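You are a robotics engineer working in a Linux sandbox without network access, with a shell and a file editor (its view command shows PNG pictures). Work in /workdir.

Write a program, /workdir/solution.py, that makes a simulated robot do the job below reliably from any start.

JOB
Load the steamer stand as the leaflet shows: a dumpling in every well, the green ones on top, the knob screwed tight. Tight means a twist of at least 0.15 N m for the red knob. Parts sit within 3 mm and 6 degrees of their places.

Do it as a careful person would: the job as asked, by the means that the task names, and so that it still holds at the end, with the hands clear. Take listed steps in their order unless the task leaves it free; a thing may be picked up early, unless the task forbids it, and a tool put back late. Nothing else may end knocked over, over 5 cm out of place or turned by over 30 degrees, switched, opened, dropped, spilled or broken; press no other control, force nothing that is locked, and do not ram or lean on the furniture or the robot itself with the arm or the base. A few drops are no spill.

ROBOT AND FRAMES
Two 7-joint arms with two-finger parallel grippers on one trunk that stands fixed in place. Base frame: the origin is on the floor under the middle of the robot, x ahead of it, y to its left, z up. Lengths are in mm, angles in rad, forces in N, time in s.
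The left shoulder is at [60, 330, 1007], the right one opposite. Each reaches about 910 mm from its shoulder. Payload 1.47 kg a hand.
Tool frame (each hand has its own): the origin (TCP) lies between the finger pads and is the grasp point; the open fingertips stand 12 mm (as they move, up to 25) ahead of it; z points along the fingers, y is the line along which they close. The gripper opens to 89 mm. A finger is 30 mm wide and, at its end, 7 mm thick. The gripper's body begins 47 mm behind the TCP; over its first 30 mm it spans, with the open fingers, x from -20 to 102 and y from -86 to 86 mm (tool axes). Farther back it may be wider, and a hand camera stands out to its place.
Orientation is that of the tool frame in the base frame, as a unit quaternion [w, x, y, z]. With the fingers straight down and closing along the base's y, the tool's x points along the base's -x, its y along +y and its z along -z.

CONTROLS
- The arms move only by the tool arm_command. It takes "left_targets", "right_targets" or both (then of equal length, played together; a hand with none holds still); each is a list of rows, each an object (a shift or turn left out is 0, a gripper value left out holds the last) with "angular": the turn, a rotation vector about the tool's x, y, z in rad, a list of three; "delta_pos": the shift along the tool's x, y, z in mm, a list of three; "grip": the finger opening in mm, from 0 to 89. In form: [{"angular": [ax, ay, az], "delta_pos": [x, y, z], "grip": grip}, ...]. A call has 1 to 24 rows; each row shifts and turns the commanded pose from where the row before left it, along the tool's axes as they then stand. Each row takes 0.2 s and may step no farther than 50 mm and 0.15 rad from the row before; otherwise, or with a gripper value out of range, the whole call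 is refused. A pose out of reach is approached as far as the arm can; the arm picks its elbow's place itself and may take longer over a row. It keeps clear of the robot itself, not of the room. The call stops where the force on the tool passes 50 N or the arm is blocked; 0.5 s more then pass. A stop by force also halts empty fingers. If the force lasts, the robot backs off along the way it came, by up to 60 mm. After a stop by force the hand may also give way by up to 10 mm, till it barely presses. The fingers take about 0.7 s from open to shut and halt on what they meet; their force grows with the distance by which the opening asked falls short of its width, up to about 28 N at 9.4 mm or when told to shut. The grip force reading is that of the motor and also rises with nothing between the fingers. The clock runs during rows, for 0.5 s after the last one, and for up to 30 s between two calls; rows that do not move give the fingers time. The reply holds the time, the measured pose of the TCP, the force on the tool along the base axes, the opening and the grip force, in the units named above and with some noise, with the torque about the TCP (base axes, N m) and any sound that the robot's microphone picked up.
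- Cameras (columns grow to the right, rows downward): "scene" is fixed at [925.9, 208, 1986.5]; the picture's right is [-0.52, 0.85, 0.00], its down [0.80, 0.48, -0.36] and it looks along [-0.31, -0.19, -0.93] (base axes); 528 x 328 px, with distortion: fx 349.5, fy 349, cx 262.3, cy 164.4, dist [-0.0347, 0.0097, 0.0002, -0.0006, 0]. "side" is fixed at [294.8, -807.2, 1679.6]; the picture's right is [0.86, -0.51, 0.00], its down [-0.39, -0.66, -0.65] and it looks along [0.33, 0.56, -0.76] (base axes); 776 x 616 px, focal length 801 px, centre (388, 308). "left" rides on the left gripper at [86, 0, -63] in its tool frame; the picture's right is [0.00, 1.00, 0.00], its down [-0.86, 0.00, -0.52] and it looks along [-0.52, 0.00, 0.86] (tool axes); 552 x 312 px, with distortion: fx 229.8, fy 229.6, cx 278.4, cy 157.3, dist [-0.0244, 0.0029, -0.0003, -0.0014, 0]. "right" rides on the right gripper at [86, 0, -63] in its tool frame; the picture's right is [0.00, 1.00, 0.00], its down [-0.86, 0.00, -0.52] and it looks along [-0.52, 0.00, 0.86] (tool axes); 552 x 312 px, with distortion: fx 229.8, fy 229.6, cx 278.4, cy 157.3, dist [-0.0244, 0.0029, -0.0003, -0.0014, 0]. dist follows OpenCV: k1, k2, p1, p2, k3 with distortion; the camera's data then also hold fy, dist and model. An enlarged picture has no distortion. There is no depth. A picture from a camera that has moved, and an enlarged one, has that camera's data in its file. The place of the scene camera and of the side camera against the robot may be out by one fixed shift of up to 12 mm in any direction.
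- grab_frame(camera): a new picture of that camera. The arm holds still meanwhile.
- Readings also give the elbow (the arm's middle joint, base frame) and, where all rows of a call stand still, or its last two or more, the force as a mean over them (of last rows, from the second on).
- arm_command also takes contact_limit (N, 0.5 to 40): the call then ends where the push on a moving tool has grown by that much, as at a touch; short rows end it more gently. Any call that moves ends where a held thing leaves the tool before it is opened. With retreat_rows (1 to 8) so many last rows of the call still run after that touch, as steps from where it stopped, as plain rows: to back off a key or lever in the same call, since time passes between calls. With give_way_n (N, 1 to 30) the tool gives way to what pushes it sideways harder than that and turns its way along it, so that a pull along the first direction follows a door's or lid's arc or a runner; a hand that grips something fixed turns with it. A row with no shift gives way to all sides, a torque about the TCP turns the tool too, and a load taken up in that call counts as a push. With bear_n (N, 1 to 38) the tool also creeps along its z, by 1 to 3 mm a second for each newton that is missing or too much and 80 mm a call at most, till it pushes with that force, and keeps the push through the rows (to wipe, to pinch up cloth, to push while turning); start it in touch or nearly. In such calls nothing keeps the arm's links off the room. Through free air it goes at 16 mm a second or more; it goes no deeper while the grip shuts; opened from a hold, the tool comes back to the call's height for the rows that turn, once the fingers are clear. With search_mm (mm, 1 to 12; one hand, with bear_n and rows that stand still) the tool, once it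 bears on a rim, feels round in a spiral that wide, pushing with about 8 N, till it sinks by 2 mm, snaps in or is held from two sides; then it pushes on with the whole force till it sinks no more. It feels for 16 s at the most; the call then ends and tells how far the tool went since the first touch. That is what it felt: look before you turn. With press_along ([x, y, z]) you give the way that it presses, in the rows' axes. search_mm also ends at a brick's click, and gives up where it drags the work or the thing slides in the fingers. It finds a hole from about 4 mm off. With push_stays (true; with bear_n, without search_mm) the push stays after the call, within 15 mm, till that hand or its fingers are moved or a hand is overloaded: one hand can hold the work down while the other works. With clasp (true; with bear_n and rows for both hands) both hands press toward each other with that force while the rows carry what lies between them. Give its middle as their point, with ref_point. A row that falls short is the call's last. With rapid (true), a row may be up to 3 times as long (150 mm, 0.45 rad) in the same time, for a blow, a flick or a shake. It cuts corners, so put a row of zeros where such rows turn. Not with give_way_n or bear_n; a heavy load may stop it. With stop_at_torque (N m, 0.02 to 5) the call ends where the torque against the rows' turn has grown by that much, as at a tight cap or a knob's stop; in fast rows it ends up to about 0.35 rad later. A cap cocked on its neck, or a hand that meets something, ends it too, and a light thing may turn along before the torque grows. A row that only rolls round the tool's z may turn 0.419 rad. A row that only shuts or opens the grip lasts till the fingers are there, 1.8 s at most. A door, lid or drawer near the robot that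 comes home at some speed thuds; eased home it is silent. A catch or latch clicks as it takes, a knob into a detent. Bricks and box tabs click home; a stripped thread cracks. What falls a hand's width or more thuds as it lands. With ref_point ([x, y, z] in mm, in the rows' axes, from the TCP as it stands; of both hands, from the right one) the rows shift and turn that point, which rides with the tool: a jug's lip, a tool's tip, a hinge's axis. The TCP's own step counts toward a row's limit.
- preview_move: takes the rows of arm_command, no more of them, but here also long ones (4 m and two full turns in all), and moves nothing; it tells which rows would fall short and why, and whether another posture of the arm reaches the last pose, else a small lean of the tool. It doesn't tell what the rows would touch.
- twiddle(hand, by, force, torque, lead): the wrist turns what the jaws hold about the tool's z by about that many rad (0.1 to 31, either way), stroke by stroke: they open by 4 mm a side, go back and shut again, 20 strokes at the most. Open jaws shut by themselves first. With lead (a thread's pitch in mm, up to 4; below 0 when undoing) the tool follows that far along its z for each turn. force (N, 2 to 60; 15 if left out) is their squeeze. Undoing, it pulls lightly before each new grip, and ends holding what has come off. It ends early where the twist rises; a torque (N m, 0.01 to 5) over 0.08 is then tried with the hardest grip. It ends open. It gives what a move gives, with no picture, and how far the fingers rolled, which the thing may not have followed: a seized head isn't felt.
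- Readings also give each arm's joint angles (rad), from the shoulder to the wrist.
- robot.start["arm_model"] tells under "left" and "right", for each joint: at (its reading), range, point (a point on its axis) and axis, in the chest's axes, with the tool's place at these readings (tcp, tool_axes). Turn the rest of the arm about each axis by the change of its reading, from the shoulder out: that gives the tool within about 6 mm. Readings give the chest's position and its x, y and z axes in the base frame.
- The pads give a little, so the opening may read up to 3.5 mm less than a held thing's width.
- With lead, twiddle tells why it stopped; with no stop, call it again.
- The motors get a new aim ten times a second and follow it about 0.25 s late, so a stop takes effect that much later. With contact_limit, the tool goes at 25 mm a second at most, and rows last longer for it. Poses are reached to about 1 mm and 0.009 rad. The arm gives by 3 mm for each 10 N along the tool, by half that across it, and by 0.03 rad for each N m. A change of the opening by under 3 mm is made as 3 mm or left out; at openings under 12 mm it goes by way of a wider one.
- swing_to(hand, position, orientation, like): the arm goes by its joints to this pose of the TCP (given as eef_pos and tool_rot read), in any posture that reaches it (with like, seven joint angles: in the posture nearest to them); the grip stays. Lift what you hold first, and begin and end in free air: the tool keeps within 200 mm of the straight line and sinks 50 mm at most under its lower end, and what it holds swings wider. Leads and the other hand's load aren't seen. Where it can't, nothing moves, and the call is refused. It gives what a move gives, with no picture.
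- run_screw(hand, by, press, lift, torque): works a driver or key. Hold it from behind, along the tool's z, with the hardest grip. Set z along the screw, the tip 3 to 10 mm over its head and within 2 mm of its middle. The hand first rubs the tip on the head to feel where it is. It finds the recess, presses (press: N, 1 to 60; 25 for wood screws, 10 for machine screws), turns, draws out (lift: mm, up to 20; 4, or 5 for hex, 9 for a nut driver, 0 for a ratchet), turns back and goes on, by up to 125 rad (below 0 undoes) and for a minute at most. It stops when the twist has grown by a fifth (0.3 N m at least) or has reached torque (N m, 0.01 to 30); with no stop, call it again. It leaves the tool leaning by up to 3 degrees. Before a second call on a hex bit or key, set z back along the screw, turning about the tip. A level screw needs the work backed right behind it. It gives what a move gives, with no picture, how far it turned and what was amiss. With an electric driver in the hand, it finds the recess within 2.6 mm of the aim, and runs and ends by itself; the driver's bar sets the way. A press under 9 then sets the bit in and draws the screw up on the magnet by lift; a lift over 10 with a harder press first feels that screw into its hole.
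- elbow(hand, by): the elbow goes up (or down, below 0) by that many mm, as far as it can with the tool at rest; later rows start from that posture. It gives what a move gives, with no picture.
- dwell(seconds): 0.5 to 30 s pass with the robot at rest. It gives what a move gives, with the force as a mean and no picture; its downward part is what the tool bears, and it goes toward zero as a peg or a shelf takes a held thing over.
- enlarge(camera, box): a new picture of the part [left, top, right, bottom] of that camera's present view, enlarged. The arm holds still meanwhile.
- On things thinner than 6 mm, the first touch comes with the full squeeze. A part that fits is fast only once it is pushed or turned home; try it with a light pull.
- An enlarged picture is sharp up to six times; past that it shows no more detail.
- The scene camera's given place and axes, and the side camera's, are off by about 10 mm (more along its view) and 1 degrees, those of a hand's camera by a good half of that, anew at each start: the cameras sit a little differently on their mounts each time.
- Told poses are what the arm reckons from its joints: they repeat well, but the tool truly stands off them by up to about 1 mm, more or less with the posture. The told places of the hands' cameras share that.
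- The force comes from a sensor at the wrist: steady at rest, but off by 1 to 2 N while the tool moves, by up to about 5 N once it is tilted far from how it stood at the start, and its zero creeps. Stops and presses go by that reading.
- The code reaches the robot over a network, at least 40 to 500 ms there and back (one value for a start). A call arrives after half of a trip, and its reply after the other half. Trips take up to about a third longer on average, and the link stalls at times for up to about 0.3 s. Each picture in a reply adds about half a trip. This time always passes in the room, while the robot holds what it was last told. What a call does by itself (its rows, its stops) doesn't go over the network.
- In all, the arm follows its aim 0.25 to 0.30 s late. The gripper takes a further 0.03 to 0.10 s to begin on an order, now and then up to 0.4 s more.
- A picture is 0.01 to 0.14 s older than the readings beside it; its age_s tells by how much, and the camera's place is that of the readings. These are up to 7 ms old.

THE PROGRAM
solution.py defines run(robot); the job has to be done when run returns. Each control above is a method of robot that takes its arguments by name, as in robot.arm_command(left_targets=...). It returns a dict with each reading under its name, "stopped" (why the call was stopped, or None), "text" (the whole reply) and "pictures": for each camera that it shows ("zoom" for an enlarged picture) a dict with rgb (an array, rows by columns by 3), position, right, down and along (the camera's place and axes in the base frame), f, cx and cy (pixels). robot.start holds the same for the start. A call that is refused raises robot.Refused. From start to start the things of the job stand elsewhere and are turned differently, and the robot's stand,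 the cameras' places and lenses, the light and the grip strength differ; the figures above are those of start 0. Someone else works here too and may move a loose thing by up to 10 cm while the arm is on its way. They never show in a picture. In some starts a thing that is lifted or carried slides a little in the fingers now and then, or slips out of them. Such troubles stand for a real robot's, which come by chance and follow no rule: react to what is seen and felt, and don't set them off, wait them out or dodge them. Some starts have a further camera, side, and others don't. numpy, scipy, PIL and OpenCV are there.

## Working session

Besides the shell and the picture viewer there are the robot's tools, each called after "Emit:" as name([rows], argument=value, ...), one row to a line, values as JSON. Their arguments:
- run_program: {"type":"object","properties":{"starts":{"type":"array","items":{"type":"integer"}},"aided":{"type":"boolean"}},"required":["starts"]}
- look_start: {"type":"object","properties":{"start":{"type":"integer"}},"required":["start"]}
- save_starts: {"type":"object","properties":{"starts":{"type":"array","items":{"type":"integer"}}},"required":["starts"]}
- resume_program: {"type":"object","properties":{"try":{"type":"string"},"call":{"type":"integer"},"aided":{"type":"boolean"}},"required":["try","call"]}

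Start 0 reads:
clock: 0.0
left_eef_pos: [385.3, 72.2, 1064.6]
left_tool_rot: [0.0, 0.0, 1.0, 0.0]
left_wrist_force: [0.0, 0.0, 0.0]
left_ft_torque: [0.0, 0.0, 0.0]
left_finger_gap: 88.8
left_grasp_force: 0.1
left_joint angles: [0.616, -0.218, 0.049, 1.991, 0.01, 1.368, -2.482]
left_elbow: [49.1, 334.9, 1304.2]
right_eef_pos: [344.8, -186.6, 1116.1]
right_tool_rot: [0.0, 0.001, 1.0, 0.0]
right_wrist_force: [0.0, 0.0, 0.0]
right_ft_torque: [0.0, 0.0, 0.0]
right_finger_gap: 88.8
right_grasp_force: 0.1
right_joint angles: [1.105, -0.595, -0.431, 2.089, -0.237, 1.602, -2.407]
right_elbow: [23.0, -451.1, 1275.9]
chest position: [0.0, -0.0, 1007.0]
chest axes: [[1.0, -0.0002, 0.0], [0.0002, 1.0, 0.0], [0.0, 0.0, 1.0]]
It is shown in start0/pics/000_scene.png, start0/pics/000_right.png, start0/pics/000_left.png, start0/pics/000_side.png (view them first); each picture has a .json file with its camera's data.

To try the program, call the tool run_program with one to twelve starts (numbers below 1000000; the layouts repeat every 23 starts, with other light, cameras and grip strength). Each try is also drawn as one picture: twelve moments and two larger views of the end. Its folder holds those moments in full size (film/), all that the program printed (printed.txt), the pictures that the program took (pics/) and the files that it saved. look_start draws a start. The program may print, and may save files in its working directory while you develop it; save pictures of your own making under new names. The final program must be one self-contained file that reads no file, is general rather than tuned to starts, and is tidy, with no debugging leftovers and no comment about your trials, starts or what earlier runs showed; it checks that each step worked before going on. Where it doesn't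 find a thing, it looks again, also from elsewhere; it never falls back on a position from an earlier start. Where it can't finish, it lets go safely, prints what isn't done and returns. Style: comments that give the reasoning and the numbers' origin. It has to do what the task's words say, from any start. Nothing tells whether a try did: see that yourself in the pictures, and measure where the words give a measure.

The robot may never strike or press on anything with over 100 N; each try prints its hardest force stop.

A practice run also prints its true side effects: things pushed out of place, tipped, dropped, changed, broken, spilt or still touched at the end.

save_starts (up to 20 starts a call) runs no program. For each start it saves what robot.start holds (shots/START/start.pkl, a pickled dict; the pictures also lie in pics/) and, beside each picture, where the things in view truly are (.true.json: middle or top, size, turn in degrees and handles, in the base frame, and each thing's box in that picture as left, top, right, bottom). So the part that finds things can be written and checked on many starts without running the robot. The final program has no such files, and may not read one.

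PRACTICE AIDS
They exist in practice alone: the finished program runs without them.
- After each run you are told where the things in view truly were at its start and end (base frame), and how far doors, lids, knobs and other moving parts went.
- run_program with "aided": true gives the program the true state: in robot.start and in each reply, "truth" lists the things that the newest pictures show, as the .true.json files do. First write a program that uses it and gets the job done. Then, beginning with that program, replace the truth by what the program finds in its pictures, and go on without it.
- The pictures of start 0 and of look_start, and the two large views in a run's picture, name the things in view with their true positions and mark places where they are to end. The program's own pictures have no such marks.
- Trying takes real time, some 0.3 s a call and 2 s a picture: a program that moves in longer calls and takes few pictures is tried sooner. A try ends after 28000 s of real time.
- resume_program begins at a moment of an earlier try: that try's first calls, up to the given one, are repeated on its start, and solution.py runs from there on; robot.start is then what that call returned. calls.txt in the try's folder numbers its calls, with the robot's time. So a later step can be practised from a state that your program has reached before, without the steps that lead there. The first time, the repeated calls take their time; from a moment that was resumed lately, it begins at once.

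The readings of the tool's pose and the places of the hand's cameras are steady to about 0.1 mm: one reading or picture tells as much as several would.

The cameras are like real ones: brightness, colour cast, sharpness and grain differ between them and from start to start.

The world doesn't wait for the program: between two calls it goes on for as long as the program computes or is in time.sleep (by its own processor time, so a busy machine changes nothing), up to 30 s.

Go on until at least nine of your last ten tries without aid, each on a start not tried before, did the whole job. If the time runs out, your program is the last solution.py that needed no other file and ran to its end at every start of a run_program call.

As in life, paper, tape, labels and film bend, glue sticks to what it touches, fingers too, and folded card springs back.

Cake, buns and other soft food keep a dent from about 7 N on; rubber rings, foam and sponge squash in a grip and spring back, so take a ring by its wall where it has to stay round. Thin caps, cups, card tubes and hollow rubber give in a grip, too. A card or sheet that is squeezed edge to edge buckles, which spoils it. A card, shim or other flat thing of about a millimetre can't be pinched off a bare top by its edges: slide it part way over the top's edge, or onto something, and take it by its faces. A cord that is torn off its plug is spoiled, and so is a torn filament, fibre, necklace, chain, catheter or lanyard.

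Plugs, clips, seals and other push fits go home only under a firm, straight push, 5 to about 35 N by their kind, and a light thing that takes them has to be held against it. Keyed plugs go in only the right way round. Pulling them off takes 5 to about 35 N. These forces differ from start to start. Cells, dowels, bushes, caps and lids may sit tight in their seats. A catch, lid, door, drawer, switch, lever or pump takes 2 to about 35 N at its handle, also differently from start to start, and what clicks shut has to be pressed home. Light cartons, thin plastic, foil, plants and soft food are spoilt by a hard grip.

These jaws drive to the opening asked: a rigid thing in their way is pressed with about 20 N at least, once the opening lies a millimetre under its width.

```bash
cd /workdir; ls -laR . | head -50; for f in start0/pics/*.json; do echo $f; cat $f; echo; done; nproc; free -g; python3 -V; pip list 2>/dev/null
```

```text
.:
total 16
drwxr-xr-x  4 agent agent 4096 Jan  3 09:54 .
drwxr-xr-x 22 root  root  4096 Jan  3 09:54 ..
drwxr-xr-x  2 agent agent 4096 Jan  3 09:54 pics
drwxr-xr-x  3 agent agent 4096 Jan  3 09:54 start0

./pics:
total 8
drwxr-xr-x 2 agent agent 4096 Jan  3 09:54 .
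drwxr-xr-x 4 agent agent 4096 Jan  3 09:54 ..

./start0:
total 12
drwxr-xr-x 3 agent agent 4096 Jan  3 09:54 .
drwxr-xr-x 4 agent agent 4096 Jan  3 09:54 ..
drwxr-xr-x 2 agent agent 4096 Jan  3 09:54 pics

./start0/pics:
total 1708
drwxr-xr-x 2 agent agent   4096 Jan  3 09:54 .
drwxr-xr-x 3 agent agent   4096 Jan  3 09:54 ..
-rw-r--r-- 1 agent agent    272 Jan  1  1970 000_left.json
-rw-r--r-- 1 agent agent 299530 Jan  1  1970 000_left.png
-rw-r--r-- 1 agent agent    273 Jan  1  1970 000_right.json
-rw-r--r-- 1 agent agent 292544 Jan  1  1970 000_right.png
-rw-r--r-- 1 agent agent    273 Jan  1  1970 000_scene.json
-rw-r--r-- 1 agent agent 314151 Jan  1  1970 000_scene.png
-rw-r--r-- 1 agent agent    197 Jan  1  1970 000_side.json
-rw-r--r-- 1 agent agent 808486 Jan  1  1970 000_side.png
start0/pics/000_left.json
{"position": [298.8, 71.7, 1127.9], "right": [0.0003, 1.0, 0.0003], "down": [0.8561, -0.0003, 0.5168], "along": [0.5168, 0.0001, -0.8561], "f": 229.8, "cx": 278.4, "cy": 157.3, "fy": 229.6, "dist": [-0.0244, 0.0029, -0.0003, -0.0014, 0], "model": "radial", "age_s": 0.045}
start0/pics/000_right.json
{"position": [258.7, -186.4, 1179.1], "right": [0.0019, 1.0, -0.0], "down": [0.8558, -0.0016, 0.5174], "along": [0.5174, -0.0009, -0.8558], "f": 229.8, "cx": 278.4, "cy": 157.3, "fy": 229.6, "dist": [-0.0244, 0.0029, -0.0003, -0.0014, 0], "model": "radial", "age_s": 0.033}
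start0/pics/000_scene.json
{"position": [925.9, 208.0, 1986.5], "right": [-0.5194, 0.8545, 0.0], "down": [0.7963, 0.484, -0.363], "along": [-0.3102, -0.1885, -0.9318], "f": 349.5, "cx": 262.3, "cy": 164.4, "fy": 349.0, "dist": [-0.0347, 0.0097, 0.0002, -0.0006, 0], "model": "radial", "age_s": 0.096}
start0/pics/000_side.json
{"position": [294.8, -807.2, 1679.6], "right": [0.8631, -0.5051, 0.0], "down": [-0.3852, -0.6581, -0.6469], "along": [0.3267, 0.5583, -0.7626], "f": 801.3, "cx": 388.0, "cy": 308.0, "age_s": 0.079}
2
               total        used        free      shared  buff/cache   available
Mem:               3           0           3           0           0           3
Swap:              0           0           0
Python 3.13.15
```

View /workdir/start0/pics/000_scene.png

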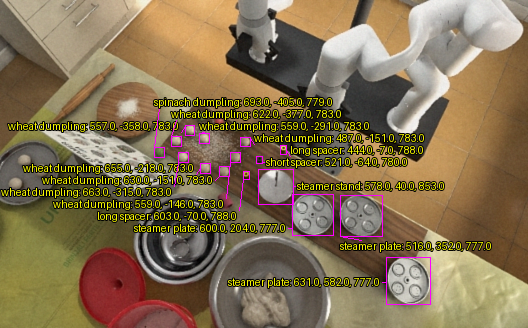

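View /workdir/start0/pics/000_side.png

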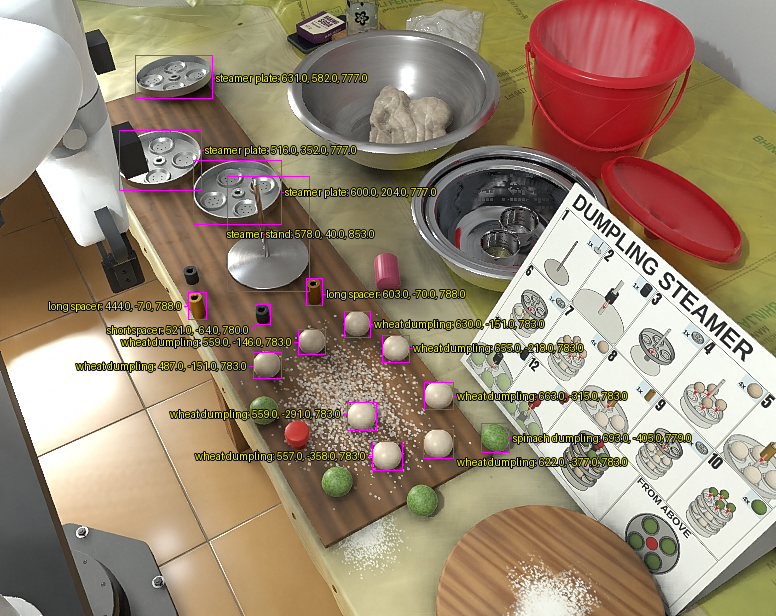

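View /workdir/start0/pics/000_left.png

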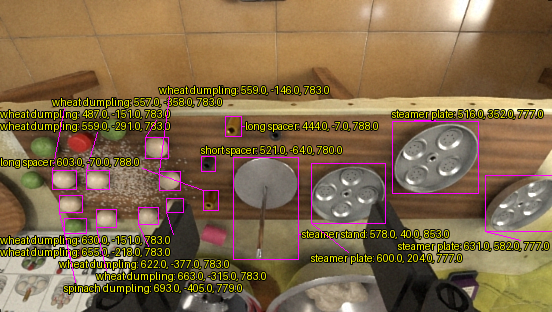

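View /workdir/start0/pics/000_right.png

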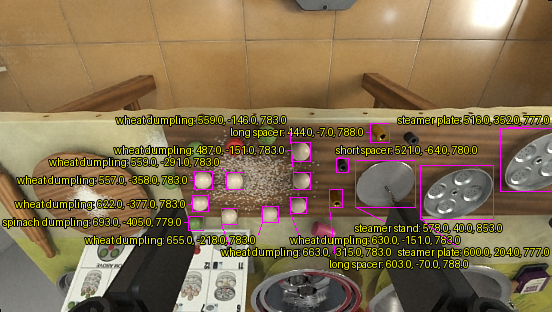

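Emit:
save_starts(starts=[0,1,2,3,4,5,6,7,8,9,10,11])

```text
shots/0: start.pkl, pics/000_scene.true.json, pics/000_right.true.json, pics/000_left.true.json, pics/000_side.true.json
shots/1: start.pkl, pics/000_scene.true.json, pics/000_right.true.json, pics/000_left.true.json, pics/000_side.true.json
shots/2: start.pkl, pics/000_scene.true.json, pics/000_right.true.json, pics/000_left.true.json, pics/000_side.true.json
shots/3: start.pkl, pics/000_scene.true.json, pics/000_right.true.json, pics/000_left.true.json, pics/000_side.true.json
shots/4: start.pkl, pics/000_scene.true.json, pics/000_right.true.json, pics/000_left.true.json, pics/000_side.true.json
shots/5: start.pkl, pics/000_scene.true.json, pics/000_right.true.json, pics/000_left.true.json, pics/000_side.true.json
shots/6: start.pkl, pics/000_scene.true.json, pics/000_right.true.json, pics/000_left.true.json, pics/000_side.true.json
shots/7: start.pkl, pics/000_scene.true.json, pics/000_right.true.json, pics/000_left.true.json, pics/000_side.true.json
shots/8: start.pkl, pics/000_scene.true.json, pics/000_right.true.json, pics/000_left.true.json, pics/000_side.true.json
shots/9: start.pkl, pics/000_scene.true.json, pics/000_right.true.json, pics/000_left.true.json, pics/000_side.true.json
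shots/10: start.pkl, pics/000_scene.true.json, pics/000_right.true.json, pics/000_left.true.json, pics/000_side.true.json
shots/11: start.pkl, pics/000_scene.true.json, pics/000_right.true.json, pics/000_left.true.json, pics/000_side.true.json
```

Emit:
look_start(start=1)

```text
clock: 0.0
left_eef_pos: [430.9, 168.6, 1056.6]
left_tool_rot: [-0.001, 0.0, 1.0, 0.001]
left_wrist_force: [0.0, 0.0, 0.0]
left_ft_torque: [0.0, 0.0, 0.0]
left_finger_gap: 89.0
left_grasp_force: 0.2
left_joint angles: [0.691, -0.262, -0.246, 2.047, -0.065, 1.351, -2.672]
left_elbow: [48.0, 356.9, 1303.2]
right_eef_pos: [358.8, -157.1, 1085.6]
right_tool_rot: [0.0, 0.0, 1.0, 0.0]
right_wrist_force: [0.0, 0.0, 0.0]
right_ft_torque: [0.0, 0.0, 0.0]
right_finger_gap: 89.0
right_grasp_force: 0.1
right_joint angles: [1.019, -0.49, -0.374, 2.128, -0.173, 1.477, -2.438]
right_elbow: [26.0, -421.0, 1289.2]
chest position: [0.0, 0.1, 1007.0]
chest axes: [[1.0, -0.0002, 0.0], [0.0002, 1.0, 0.0], [0.0, 0.0, 1.0]]
pictures: runs/002_start1/pics/000_scene.png, runs/002_start1/pics/000_right.png, runs/002_start1/pics/000_left.png, runs/002_start1/pics/000_side.png
```

```bash
cd /workdir; ls shots/0/pics; cat shots/0/pics/000_side.true.json; echo; python3 -c "
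import pickle
s=pickle.load(open('shots/0/start.pkl','rb'))
for k,v in s.items():
    if k=='pictures':
        for c,p in v.items(): print(c,{a:(b.shape if a=='rgb' else b) for a,b in p.items()})
    else: print(k,':',v)
"; python3 -c "import cv2,scipy,numpy; print(cv2.__version__,scipy.__version__,numpy.__version__)"; python3 -c "import matplotlib" ; python3 -c "import torch"; python3 -c "import sklearn"; which gcc g++
```

```text
000_left.json
000_left.png
000_left.true.json
000_right.json
000_right.png
000_right.true.json
000_scene.json
000_scene.png
000_scene.true.json
000_side.json
000_side.png
000_side.true.json
{"time_s": 0.0, "things": [{"name": "steamer stand", "centre": [578.0, 40.0, 853.0], "size": [128.0, 128.0, 169.0], "yaw": -90.0, "tilt": 0, "foot_top_z": [769.0, 938.0], "box": [227, 176, 309, 291]}, {"name": "short spacer", "centre": [521.0, -64.0, 780.0], "size": [20.0, 20.0, 22.0], "yaw": 129.0, "tilt": 0, "foot_top_z": [769.0, 791.0], "box": [255, 304, 270, 324]}, {"name": "steamer plate", "centre": [631.0, 582.0, 777.0], "size": [146.0, 146.0, 17.0], "yaw": -67.0, "tilt": 7, "foot_top_z": [757.0, 798.0], "box": [135, 55, 212, 98]}, {"name": "wheat dumpling", "centre": [630.0, -151.0, 783.0], "size": [38.0, 38.0, 29.0], "yaw": 73.0, "tilt": 0, "foot_top_z": [769.0, 798.0], "box": [344, 311, 370, 337]}, {"name": "wheat dumpling", "centre": [559.0, -291.0, 783.0], "size": [38.0, 38.0, 29.0], "yaw": 71.0, "tilt": 0, "foot_top_z": [769.0, 798.0], "box": [347, 402, 376, 430]}, {"name": "wheat dumpling", "centre": [487.0, -151.0, 783.0], "size": [38.0, 38.0, 29.0], "yaw": 104.0, "tilt": 0, "foot_top_z": [769.0, 798.0], "box": [253, 352, 281, 378]}, {"name": "wheat dumpling", "centre": [655.0, -218.0, 783.0], "size": [38.0, 38.0, 29.0], "yaw": 77.0, "tilt":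 0, "foot_top_z": [769.0, 798.0], "box": [382, 335, 409, 362]}, {"name": "long spacer", "centre": [444.0, -7.0, 788.0], "size": [20.0, 20.0, 38.0], "yaw": 24.0, "tilt": 0, "foot_top_z": [769.0, 807.0], "box": [188, 292, 206, 319]}, {"name": "steamer plate", "centre": [516.0, 352.0, 777.0], "size": [146.0, 146.0, 17.0], "yaw": -70.0, "tilt": 0, "foot_top_z": [769.0, 786.0], "box": [119, 130, 201, 190]}, {"name": "wheat dumpling", "centre": [557.0, -358.0, 783.0], "size": [38.0, 38.0, 29.0], "yaw": 71.0, "tilt": 0, "foot_top_z": [769.0, 798.0], "box": [372, 441, 402, 470]}, {"name": "wheat dumpling", "centre": [622.0, -377.0, 783.0], "size": [38.0, 38.0, 29.0], "yaw": 96.0, "tilt": 0, "foot_top_z": [769.0, 798.0], "box": [423, 429, 453, 458]}, {"name": "wheat dumpling", "centre": [663.0, -315.0, 783.0], "size": [38.0, 38.0, 29.0], "yaw": -125.0, "tilt": 0, "foot_top_z": [769.0, 798.0], "box": [424, 382, 453, 409]}, {"name": "wheat dumpling", "centre": [559.0, -146.0, 783.0], "size": [38.0, 38.0, 29.0], "yaw": -101.0, "tilt": 0, "foot_top_z": [769.0, 798.0], "box": [298, 329, 325, 354]}, {"name": "long spacer", "centre": [603.0, -70.0, 788.0], "size": [20.0, 20.0, 38.0], "yaw": -90.0, "tilt": 0, "foot_top_z": [769.0, 807.0], "box": [306, 278, 322, 305]}, {"name": "steamer plate", "centre": [600.0, 204.0, 777.0], "size": [146.0, 146.0, 17.0], "yaw": -50.0, "tilt": 0, "foot_top_z": [769.0, 786.0], "box": [193, 160, 281, 224]}, {"name": "spinach dumpling", "centre": [693.0, -405.0, 779.0], "size": [38.0, 38.0, 29.0], "yaw": 142.0, "tilt": 29, "foot_top_z": [753.0, 804.0], "box": [481, 423, 509, 452]}]}
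stopped : None
text : clock: 0.0
left_eef_pos: [385.3, 72.2, 1064.6]
left_tool_rot: [0.0, 0.0, 1.0, 0.0]
left_wrist_force: [0.0, 0.0, 0.0]
left_ft_torque: [0.0, 0.0, 0.0]
left_finger_gap: 88.8
left_grasp_force: 0.1
left_joint angles: [0.616, -0.218, 0.049, 1.991, 0.01, 1.368, -2.482]
left_elbow: [49.1, 334.9, 1304.2]
right_eef_pos: [344.8, -186.6, 1116.1]
right_tool_rot: [0.0, 0.001, 1.0, 0.0]
right_wrist_force: [0.0, 0.0, 0.0]
right_ft_torque: [0.0, 0.0, 0.0]
right_finger_gap: 88.8
right_grasp_force: 0.1
right_joint angles: [1.105, -0.595, -0.431, 2.089, -0.237, 1.602, -2.407]
right_elbow: [23.0, -451.1, 1275.9]
chest position: [0.0, -0.0, 1007.0]
chest axes: [[1.0, -0.0002, 0.0], [0.0002, 1.0, 0.0], [0.0, 0.0, 1.0]]
clock : 0.0
left_eef_pos : [385.3, 72.2, 1064.6]
left_tool_rot : [0.0, 0.0, 1.0, 0.0]
left_wrist_force : [0.0, 0.0, 0.0]
left_ft_torque : [0.0, 0.0, 0.0]
left_finger_gap : 88.8
left_grasp_force : 0.1
left_joint angles : [0.616, -0.218, 0.049, 1.991, 0.01, 1.368, -2.482]
left_elbow : [49.1, 334.9, 1304.2]
right_eef_pos : [344.8, -186.6, 1116.1]
right_tool_rot : [0.0, 0.001, 1.0, 0.0]
right_wrist_force : [0.0, 0.0, 0.0]
right_ft_torque : [0.0, 0.0, 0.0]
right_finger_gap : 88.8
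right_grasp_force : 0.1
right_joint angles : [1.105, -0.595, -0.431, 2.089, -0.237, 1.602, -2.407]
right_elbow : [23.0, -451.1, 1275.9]
chest position : [0.0, -0.0, 1007.0]
chest axes : [[1.0, -0.0002, 0.0], [0.0002, 1.0, 0.0], [0.0, 0.0, 1.0]]
scene {'position': array([ 925.9,  208. , 1986.5]), 'right': array([-0.5194,  0.8545,  0.    ]), 'down': array([ 0.7963,  0.484 , -0.363 ]), 'along': array([-0.3102, -0.1885, -0.9318]), 'f': 349.5, 'cx': 262.3, 'cy': 164.4, 'fy': 349.0, 'dist': array([-0.0347,  0.0097,  0.0002, -0.0006,  0.    ]), 'model': 'radial', 'age_s': 0.096, 'rgb': (328, 528, 3)}
right {'position': array([ 258.7, -186.4, 1179.1]), 'right': array([ 0.0019,  1.    , -0.    ]), 'down': array([ 0.8558, -0.0016,  0.5174]), 'along': array([ 0.5174, -0.0009, -0.8558]), 'f': 229.8, 'cx': 278.4, 'cy': 157.3, 'fy': 229.6, 'dist': array([-0.0244,  0.0029, -0.0003, -0.0014,  0.    ]), 'model': 'radial', 'age_s': 0.033, 'rgb': (312, 552, 3)}
left {'position': array([ 298.8,   71.7, 1127.9]), 'right': array([3.e-04, 1.e+00, 3.e-04]), 'down': array([ 8.561e-01, -3.000e-04,  5.168e-01]), 'along': array([ 5.168e-01,  1.000e-04, -8.561e-01]), 'f': 229.8, 'cx': 278.4, 'cy': 157.3, 'fy': 229.6, 'dist': array([-0.0244,  0.0029, -0.0003, -0.0014,  0.    ]), 'model': 'radial', 'age_s': 0.045, 'rgb': (312, 552, 3)}
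side {'position': array([ 294.8, -807.2, 1679.6]), 'right': array([ 0.8631, -0.5051,  0.    ]), 'down': array([-0.3852, -0.6581, -0.6469]), 'along': array([ 0.3267,  0.5583, -0.7626]), 'f': 801.3, 'cx': 388.0, 'cy': 308.0, 'age_s': 0.079, 'rgb': (616, 776, 3)}
arm_model : {'left': {'at': [0.61575, -0.21852, 0.04817, 1.9916, 0.01065, 1.36886, -2.48116], 'range': [[-3.05433, 3.05433], [-2.02458, 2.05949], [-3.05433, 3.05433], [-0.05236, 3.15905], [-3.05433, 3.05433], [-1.65806, 3.10669], [-3.05433, 3.05433]], 'point': [[60.0, 330.0, 0.0], [60.0, 330.0, 0.0], [8.2, 366.7, 286.0], [48.5, 335.0, 297.4], [325.2, 118.9, 304.4], [325.2, 118.9, 304.4], [385.1, 72.3, 207.4]], 'axis': [[0.0, 0.0, -1.0], [0.5776, 0.8163, 0.0], [0.1769, -0.1252, -0.9762], [0.6153, 0.7882, 0.0104], [-0.7734, 0.6011, 0.2012], [0.6137, 0.7896, 0.0], [0.0005, -0.0004, 1.0]], 'slides': [False, False, False, False, False, False, False], 'tcp': [385.1, 72.4, 57.6], 'tool_axes': [[-1.0, 0.0003, 0.0006], [0.0003, 1.0, 0.0004], [-0.0005, 0.0004, -1.0]]}, 'right': {'at': [1.10514, -0.59551, -0.43127, 2.08881, -0.23702, 1.60274, -2.40663], 'range': [[-3.05433, 3.05433], [-2.02458, 2.05949], [-3.05433, 3.05433], [-0.05236, 3.15905], [-3.05433, 3.05433], [-1.65806, 3.10669], [-3.05433, 3.05433]], 'point': [[60.0, -330.0, 0.0], [60.0, -330.0, 0.0], [-13.8, -476.8, 242.6], [23.6, -451.4, 269.3], [288.2, -237.4, 355.8], [288.2, -237.4, 355.8], [344.8, -186.5, 258.9]], 'axis': [[0.0, 0.0, 1.0], [-0.8936, 0.449, 0.0], [-0.2518, -0.5012, 0.8279], [-0.6564, 0.7171, 0.2345], [0.7426, 0.669, 0.0327], [-0.6693, 0.743, -0.0002], [0.0007, 0.0004, -1.0]], 'slides': [False, False, False, False, False, False, False], 'tcp': [344.9, -186.5, 109.1], 'tool_axes': [[-1.0, 0.0016, -0.0007], [0.0016, 1.0, 0.0004], [0.0007, 0.0004, -1.0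]]}}
4.12.0 1.16.1 2.3.5Traceback (most recent call last):
  File "<string>", line 1, in <module>
    import matplotlib
ModuleNotFoundError: No module named 'matplotlib'
Traceback (most recent call last):
  File "<string>", line 1, in <module>
    import torch
ModuleNotFoundError: No module named 'torch'
Traceback (most recent call last):
  File "<string>", line 1, in <module>
    import sklearn
ModuleNotFoundError: No module named 'sklearn'
which: no gcc in (/usr/local/sbin:/usr/local/bin:/usr/sbin:/usr/bin:/sbin:/bin)
which: no g++ in (/usr/local/sbin:/usr/local/bin:/usr/sbin:/usr/bin:/sbin:/bin)
```

Emit:
save_starts(starts=[12,13,14,15,16,17,18,19,20,21,22])

```text
shots/12: start.pkl, pics/000_scene.true.json, pics/000_right.true.json, pics/000_left.true.json, pics/000_side.true.json
shots/13: start.pkl, pics/000_scene.true.json, pics/000_right.true.json, pics/000_left.true.json, pics/000_side.true.json
shots/14: start.pkl, pics/000_scene.true.json, pics/000_right.true.json, pics/000_left.true.json, pics/000_side.true.json
shots/15: start.pkl, pics/000_scene.true.json, pics/000_right.true.json, pics/000_left.true.json, pics/000_side.true.json
shots/16: start.pkl, pics/000_scene.true.json, pics/000_right.true.json, pics/000_left.true.json, pics/000_side.true.json
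shots/17: start.pkl, pics/000_scene.true.json, pics/000_right.true.json, pics/000_left.true.json, pics/000_side.true.json
shots/18: start.pkl, pics/000_scene.true.json, pics/000_right.true.json, pics/000_left.true.json, pics/000_side.true.json
shots/19: start.pkl, pics/000_scene.true.json, pics/000_right.true.json, pics/000_left.true.json, pics/000_side.true.json
shots/20: start.pkl, pics/000_scene.true.json, pics/000_right.true.json, pics/000_left.true.json, pics/000_side.true.json
shots/21: start.pkl, pics/000_scene.true.json, pics/000_right.true.json, pics/000_left.true.json, pics/000_side.true.json
shots/22: start.pkl, pics/000_scene.true.json, pics/000_right.true.json, pics/000_left.true.json, pics/000_side.true.json
```

View /workdir/shots/0/pics/000_side.png

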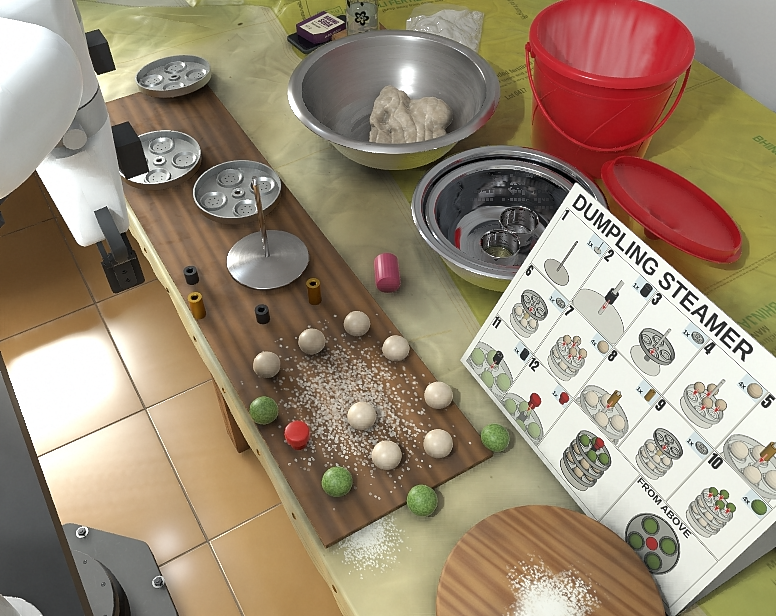

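```bash
cd /workdir; mkdir -p tmp; cat > tools_montage.py <<'E'
import sys,cv2,numpy as np,os
def montage(files,out,cols,scale=1.0,labels=None):
    ims=[]
    for i,f in enumerate(files):
        im=cv2.imread(f) if isinstance(f,str) else f
        if im is None: continue
        im=cv2.resize(im,None,fx=scale,fy=scale,interpolation=cv2.INTER_AREA if scale<1 else cv2.INTER_CUBIC)
        lab=labels[i] if labels else (f if isinstance(f,str) else '')
        cv2.putText(im,str(lab),(3,14),0,0.5,(0,255,255),1,cv2.LINE_AA)
        ims.append(im)
    h=max(i.shape[0] for i in ims); w=max(i.shape[1] for i in ims)
    rows=(len(ims)+cols-1)//cols
    M=np.zeros((rows*h,cols*w,3),np.uint8)
    for k,im in enumerate(ims):
        r,c=divmod(k,cols); M[r*h:r*h+im.shape[0],c*w:c*w+im.shape[1]]=im
    cv2.imwrite(out,M)
if __name__=='__main__':
    montage(sys.argv[4:],sys.argv[1],int(sys.argv[2]),float(sys.argv[3]))
E
python3 tools_montage.py tmp/m1.png 3 1 $(for i in 0 1 2 3 4 5 6 7 8 9 10 11; do echo shots/$i/pics/000_scene.png; done)
python3 tools_montage.py tmp/m2.png 3 1 $(for i in 12 13 14 15 16 17 18 19 20 21 22; do echo shots/$i/pics/000_scene.png; done)
python3 - <<'E'
import json,glob
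for s in range(23):
    th={}
    for f in glob.glob(f'shots/{s}/pics/*.true.json'):
        for t in json.load(open(f))['things']:
            th[(t['name'],tuple(t['centre']))]=t
    from collections import Counter
    print(s,dict(Counter(k[0] for k in th)))
    if s<3:
        for k in sorted(th): 
            t=dict(th[k]); t.pop('box'); print('   ',t)
E
```

```text
0 {'steamer stand': 1, 'short spacer': 1, 'steamer plate': 3, 'wheat dumpling': 8, 'long spacer': 2, 'spinach dumpling': 1}
    {'name': 'long spacer', 'centre': [444.0, -7.0, 788.0], 'size': [20.0, 20.0, 38.0], 'yaw': 24.0, 'tilt': 0, 'foot_top_z': [769.0, 807.0]}
    {'name': 'long spacer', 'centre': [603.0, -70.0, 788.0], 'size': [20.0, 20.0, 38.0], 'yaw': -90.0, 'tilt': 0, 'foot_top_z': [769.0, 807.0]}
    {'name': 'short spacer', 'centre': [521.0, -64.0, 780.0], 'size': [20.0, 20.0, 22.0], 'yaw': 129.0, 'tilt': 0, 'foot_top_z': [769.0, 791.0]}
    {'name': 'spinach dumpling', 'centre': [693.0, -405.0, 779.0], 'size': [38.0, 38.0, 29.0], 'yaw': 142.0, 'tilt': 29, 'foot_top_z': [753.0, 804.0]}
    {'name': 'steamer plate', 'centre': [516.0, 352.0, 777.0], 'size': [146.0, 146.0, 17.0], 'yaw': -70.0, 'tilt': 0, 'foot_top_z': [769.0, 786.0]}
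    {'name': 'steamer plate', 'centre': [600.0, 204.0, 777.0], 'size': [146.0, 146.0, 17.0], 'yaw': -50.0, 'tilt': 0, 'foot_top_z': [769.0, 786.0]}
    {'name': 'steamer plate', 'centre': [631.0, 582.0, 777.0], 'size': [146.0, 146.0, 17.0], 'yaw': -67.0, 'tilt': 7, 'foot_top_z': [757.0, 798.0]}
    {'name': 'steamer stand', 'centre': [578.0, 40.0, 853.0], 'size': [128.0, 128.0, 169.0], 'yaw': -90.0, 'tilt': 0, 'foot_top_z': [769.0, 938.0]}
    {'name': 'wheat dumpling', 'centre': [487.0, -151.0, 783.0], 'size': [38.0, 38.0, 29.0], 'yaw': 104.0, 'tilt': 0, 'foot_top_z': [769.0, 798.0]}
    {'name': 'wheat dumpling', 'centre': [557.0, -358.0, 783.0], 'size': [38.0, 38.0, 29.0], 'yaw': 71.0, 'tilt': 0, 'foot_top_z': [769.0, 798.0]}
    {'name': 'wheat dumpling', 'centre': [559.0, -291.0, 783.0], 'size': [38.0, 38.0, 29.0], 'yaw': 71.0, 'tilt': 0, 'foot_top_z': [769.0, 798.0]}
    {'name': 'wheat dumpling', 'centre': [559.0, -146.0, 783.0], 'size': [38.0, 38.0, 29.0], 'yaw': -101.0, 'tilt': 0, 'foot_top_z': [769.0, 798.0]}
    {'name': 'wheat dumpling', 'centre': [622.0, -377.0, 783.0], 'size': [38.0, 38.0, 29.0], 'yaw': 96.0, 'tilt': 0, 'foot_top_z': [769.0, 798.0]}
    {'name': 'wheat dumpling', 'centre': [630.0, -151.0, 783.0], 'size': [38.0, 38.0, 29.0], 'yaw': 73.0, 'tilt': 0, 'foot_top_z': [769.0, 798.0]}
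    {'name': 'wheat dumpling', 'centre': [655.0, -218.0, 783.0], 'size': [38.0, 38.0, 29.0], 'yaw': 77.0, 'tilt': 0, 'foot_top_z': [769.0, 798.0]}
    {'name': 'wheat dumpling', 'centre': [663.0, -315.0, 783.0], 'size': [38.0, 38.0, 29.0], 'yaw': -125.0, 'tilt': 0, 'foot_top_z': [769.0, 798.0]}
1 {'steamer stand': 1, 'short spacer': 1, 'steamer plate': 3, 'wheat dumpling': 8, 'long spacer': 2, 'spinach dumpling': 1}
    {'name': 'long spacer', 'centre': [577.0, -184.0, 788.0], 'size': [20.0, 20.0, 38.0], 'yaw': 46.0, 'tilt': 0, 'foot_top_z': [769.0, 807.0]}
    {'name': 'long spacer', 'centre': [603.0, -20.0, 788.0], 'size': [20.0, 20.0, 38.0], 'yaw': -90.0, 'tilt': 0, 'foot_top_z': [769.0, 807.0]}
    {'name': 'short spacer', 'centre': [453.0, 41.0, 780.0], 'size': [20.0, 20.0, 22.0], 'yaw': -97.0, 'tilt': 0, 'foot_top_z': [769.0, 791.0]}Traceback (most recent call last):
  File "<stdin>", line 11, in <module>
KeyError: 'box'
```

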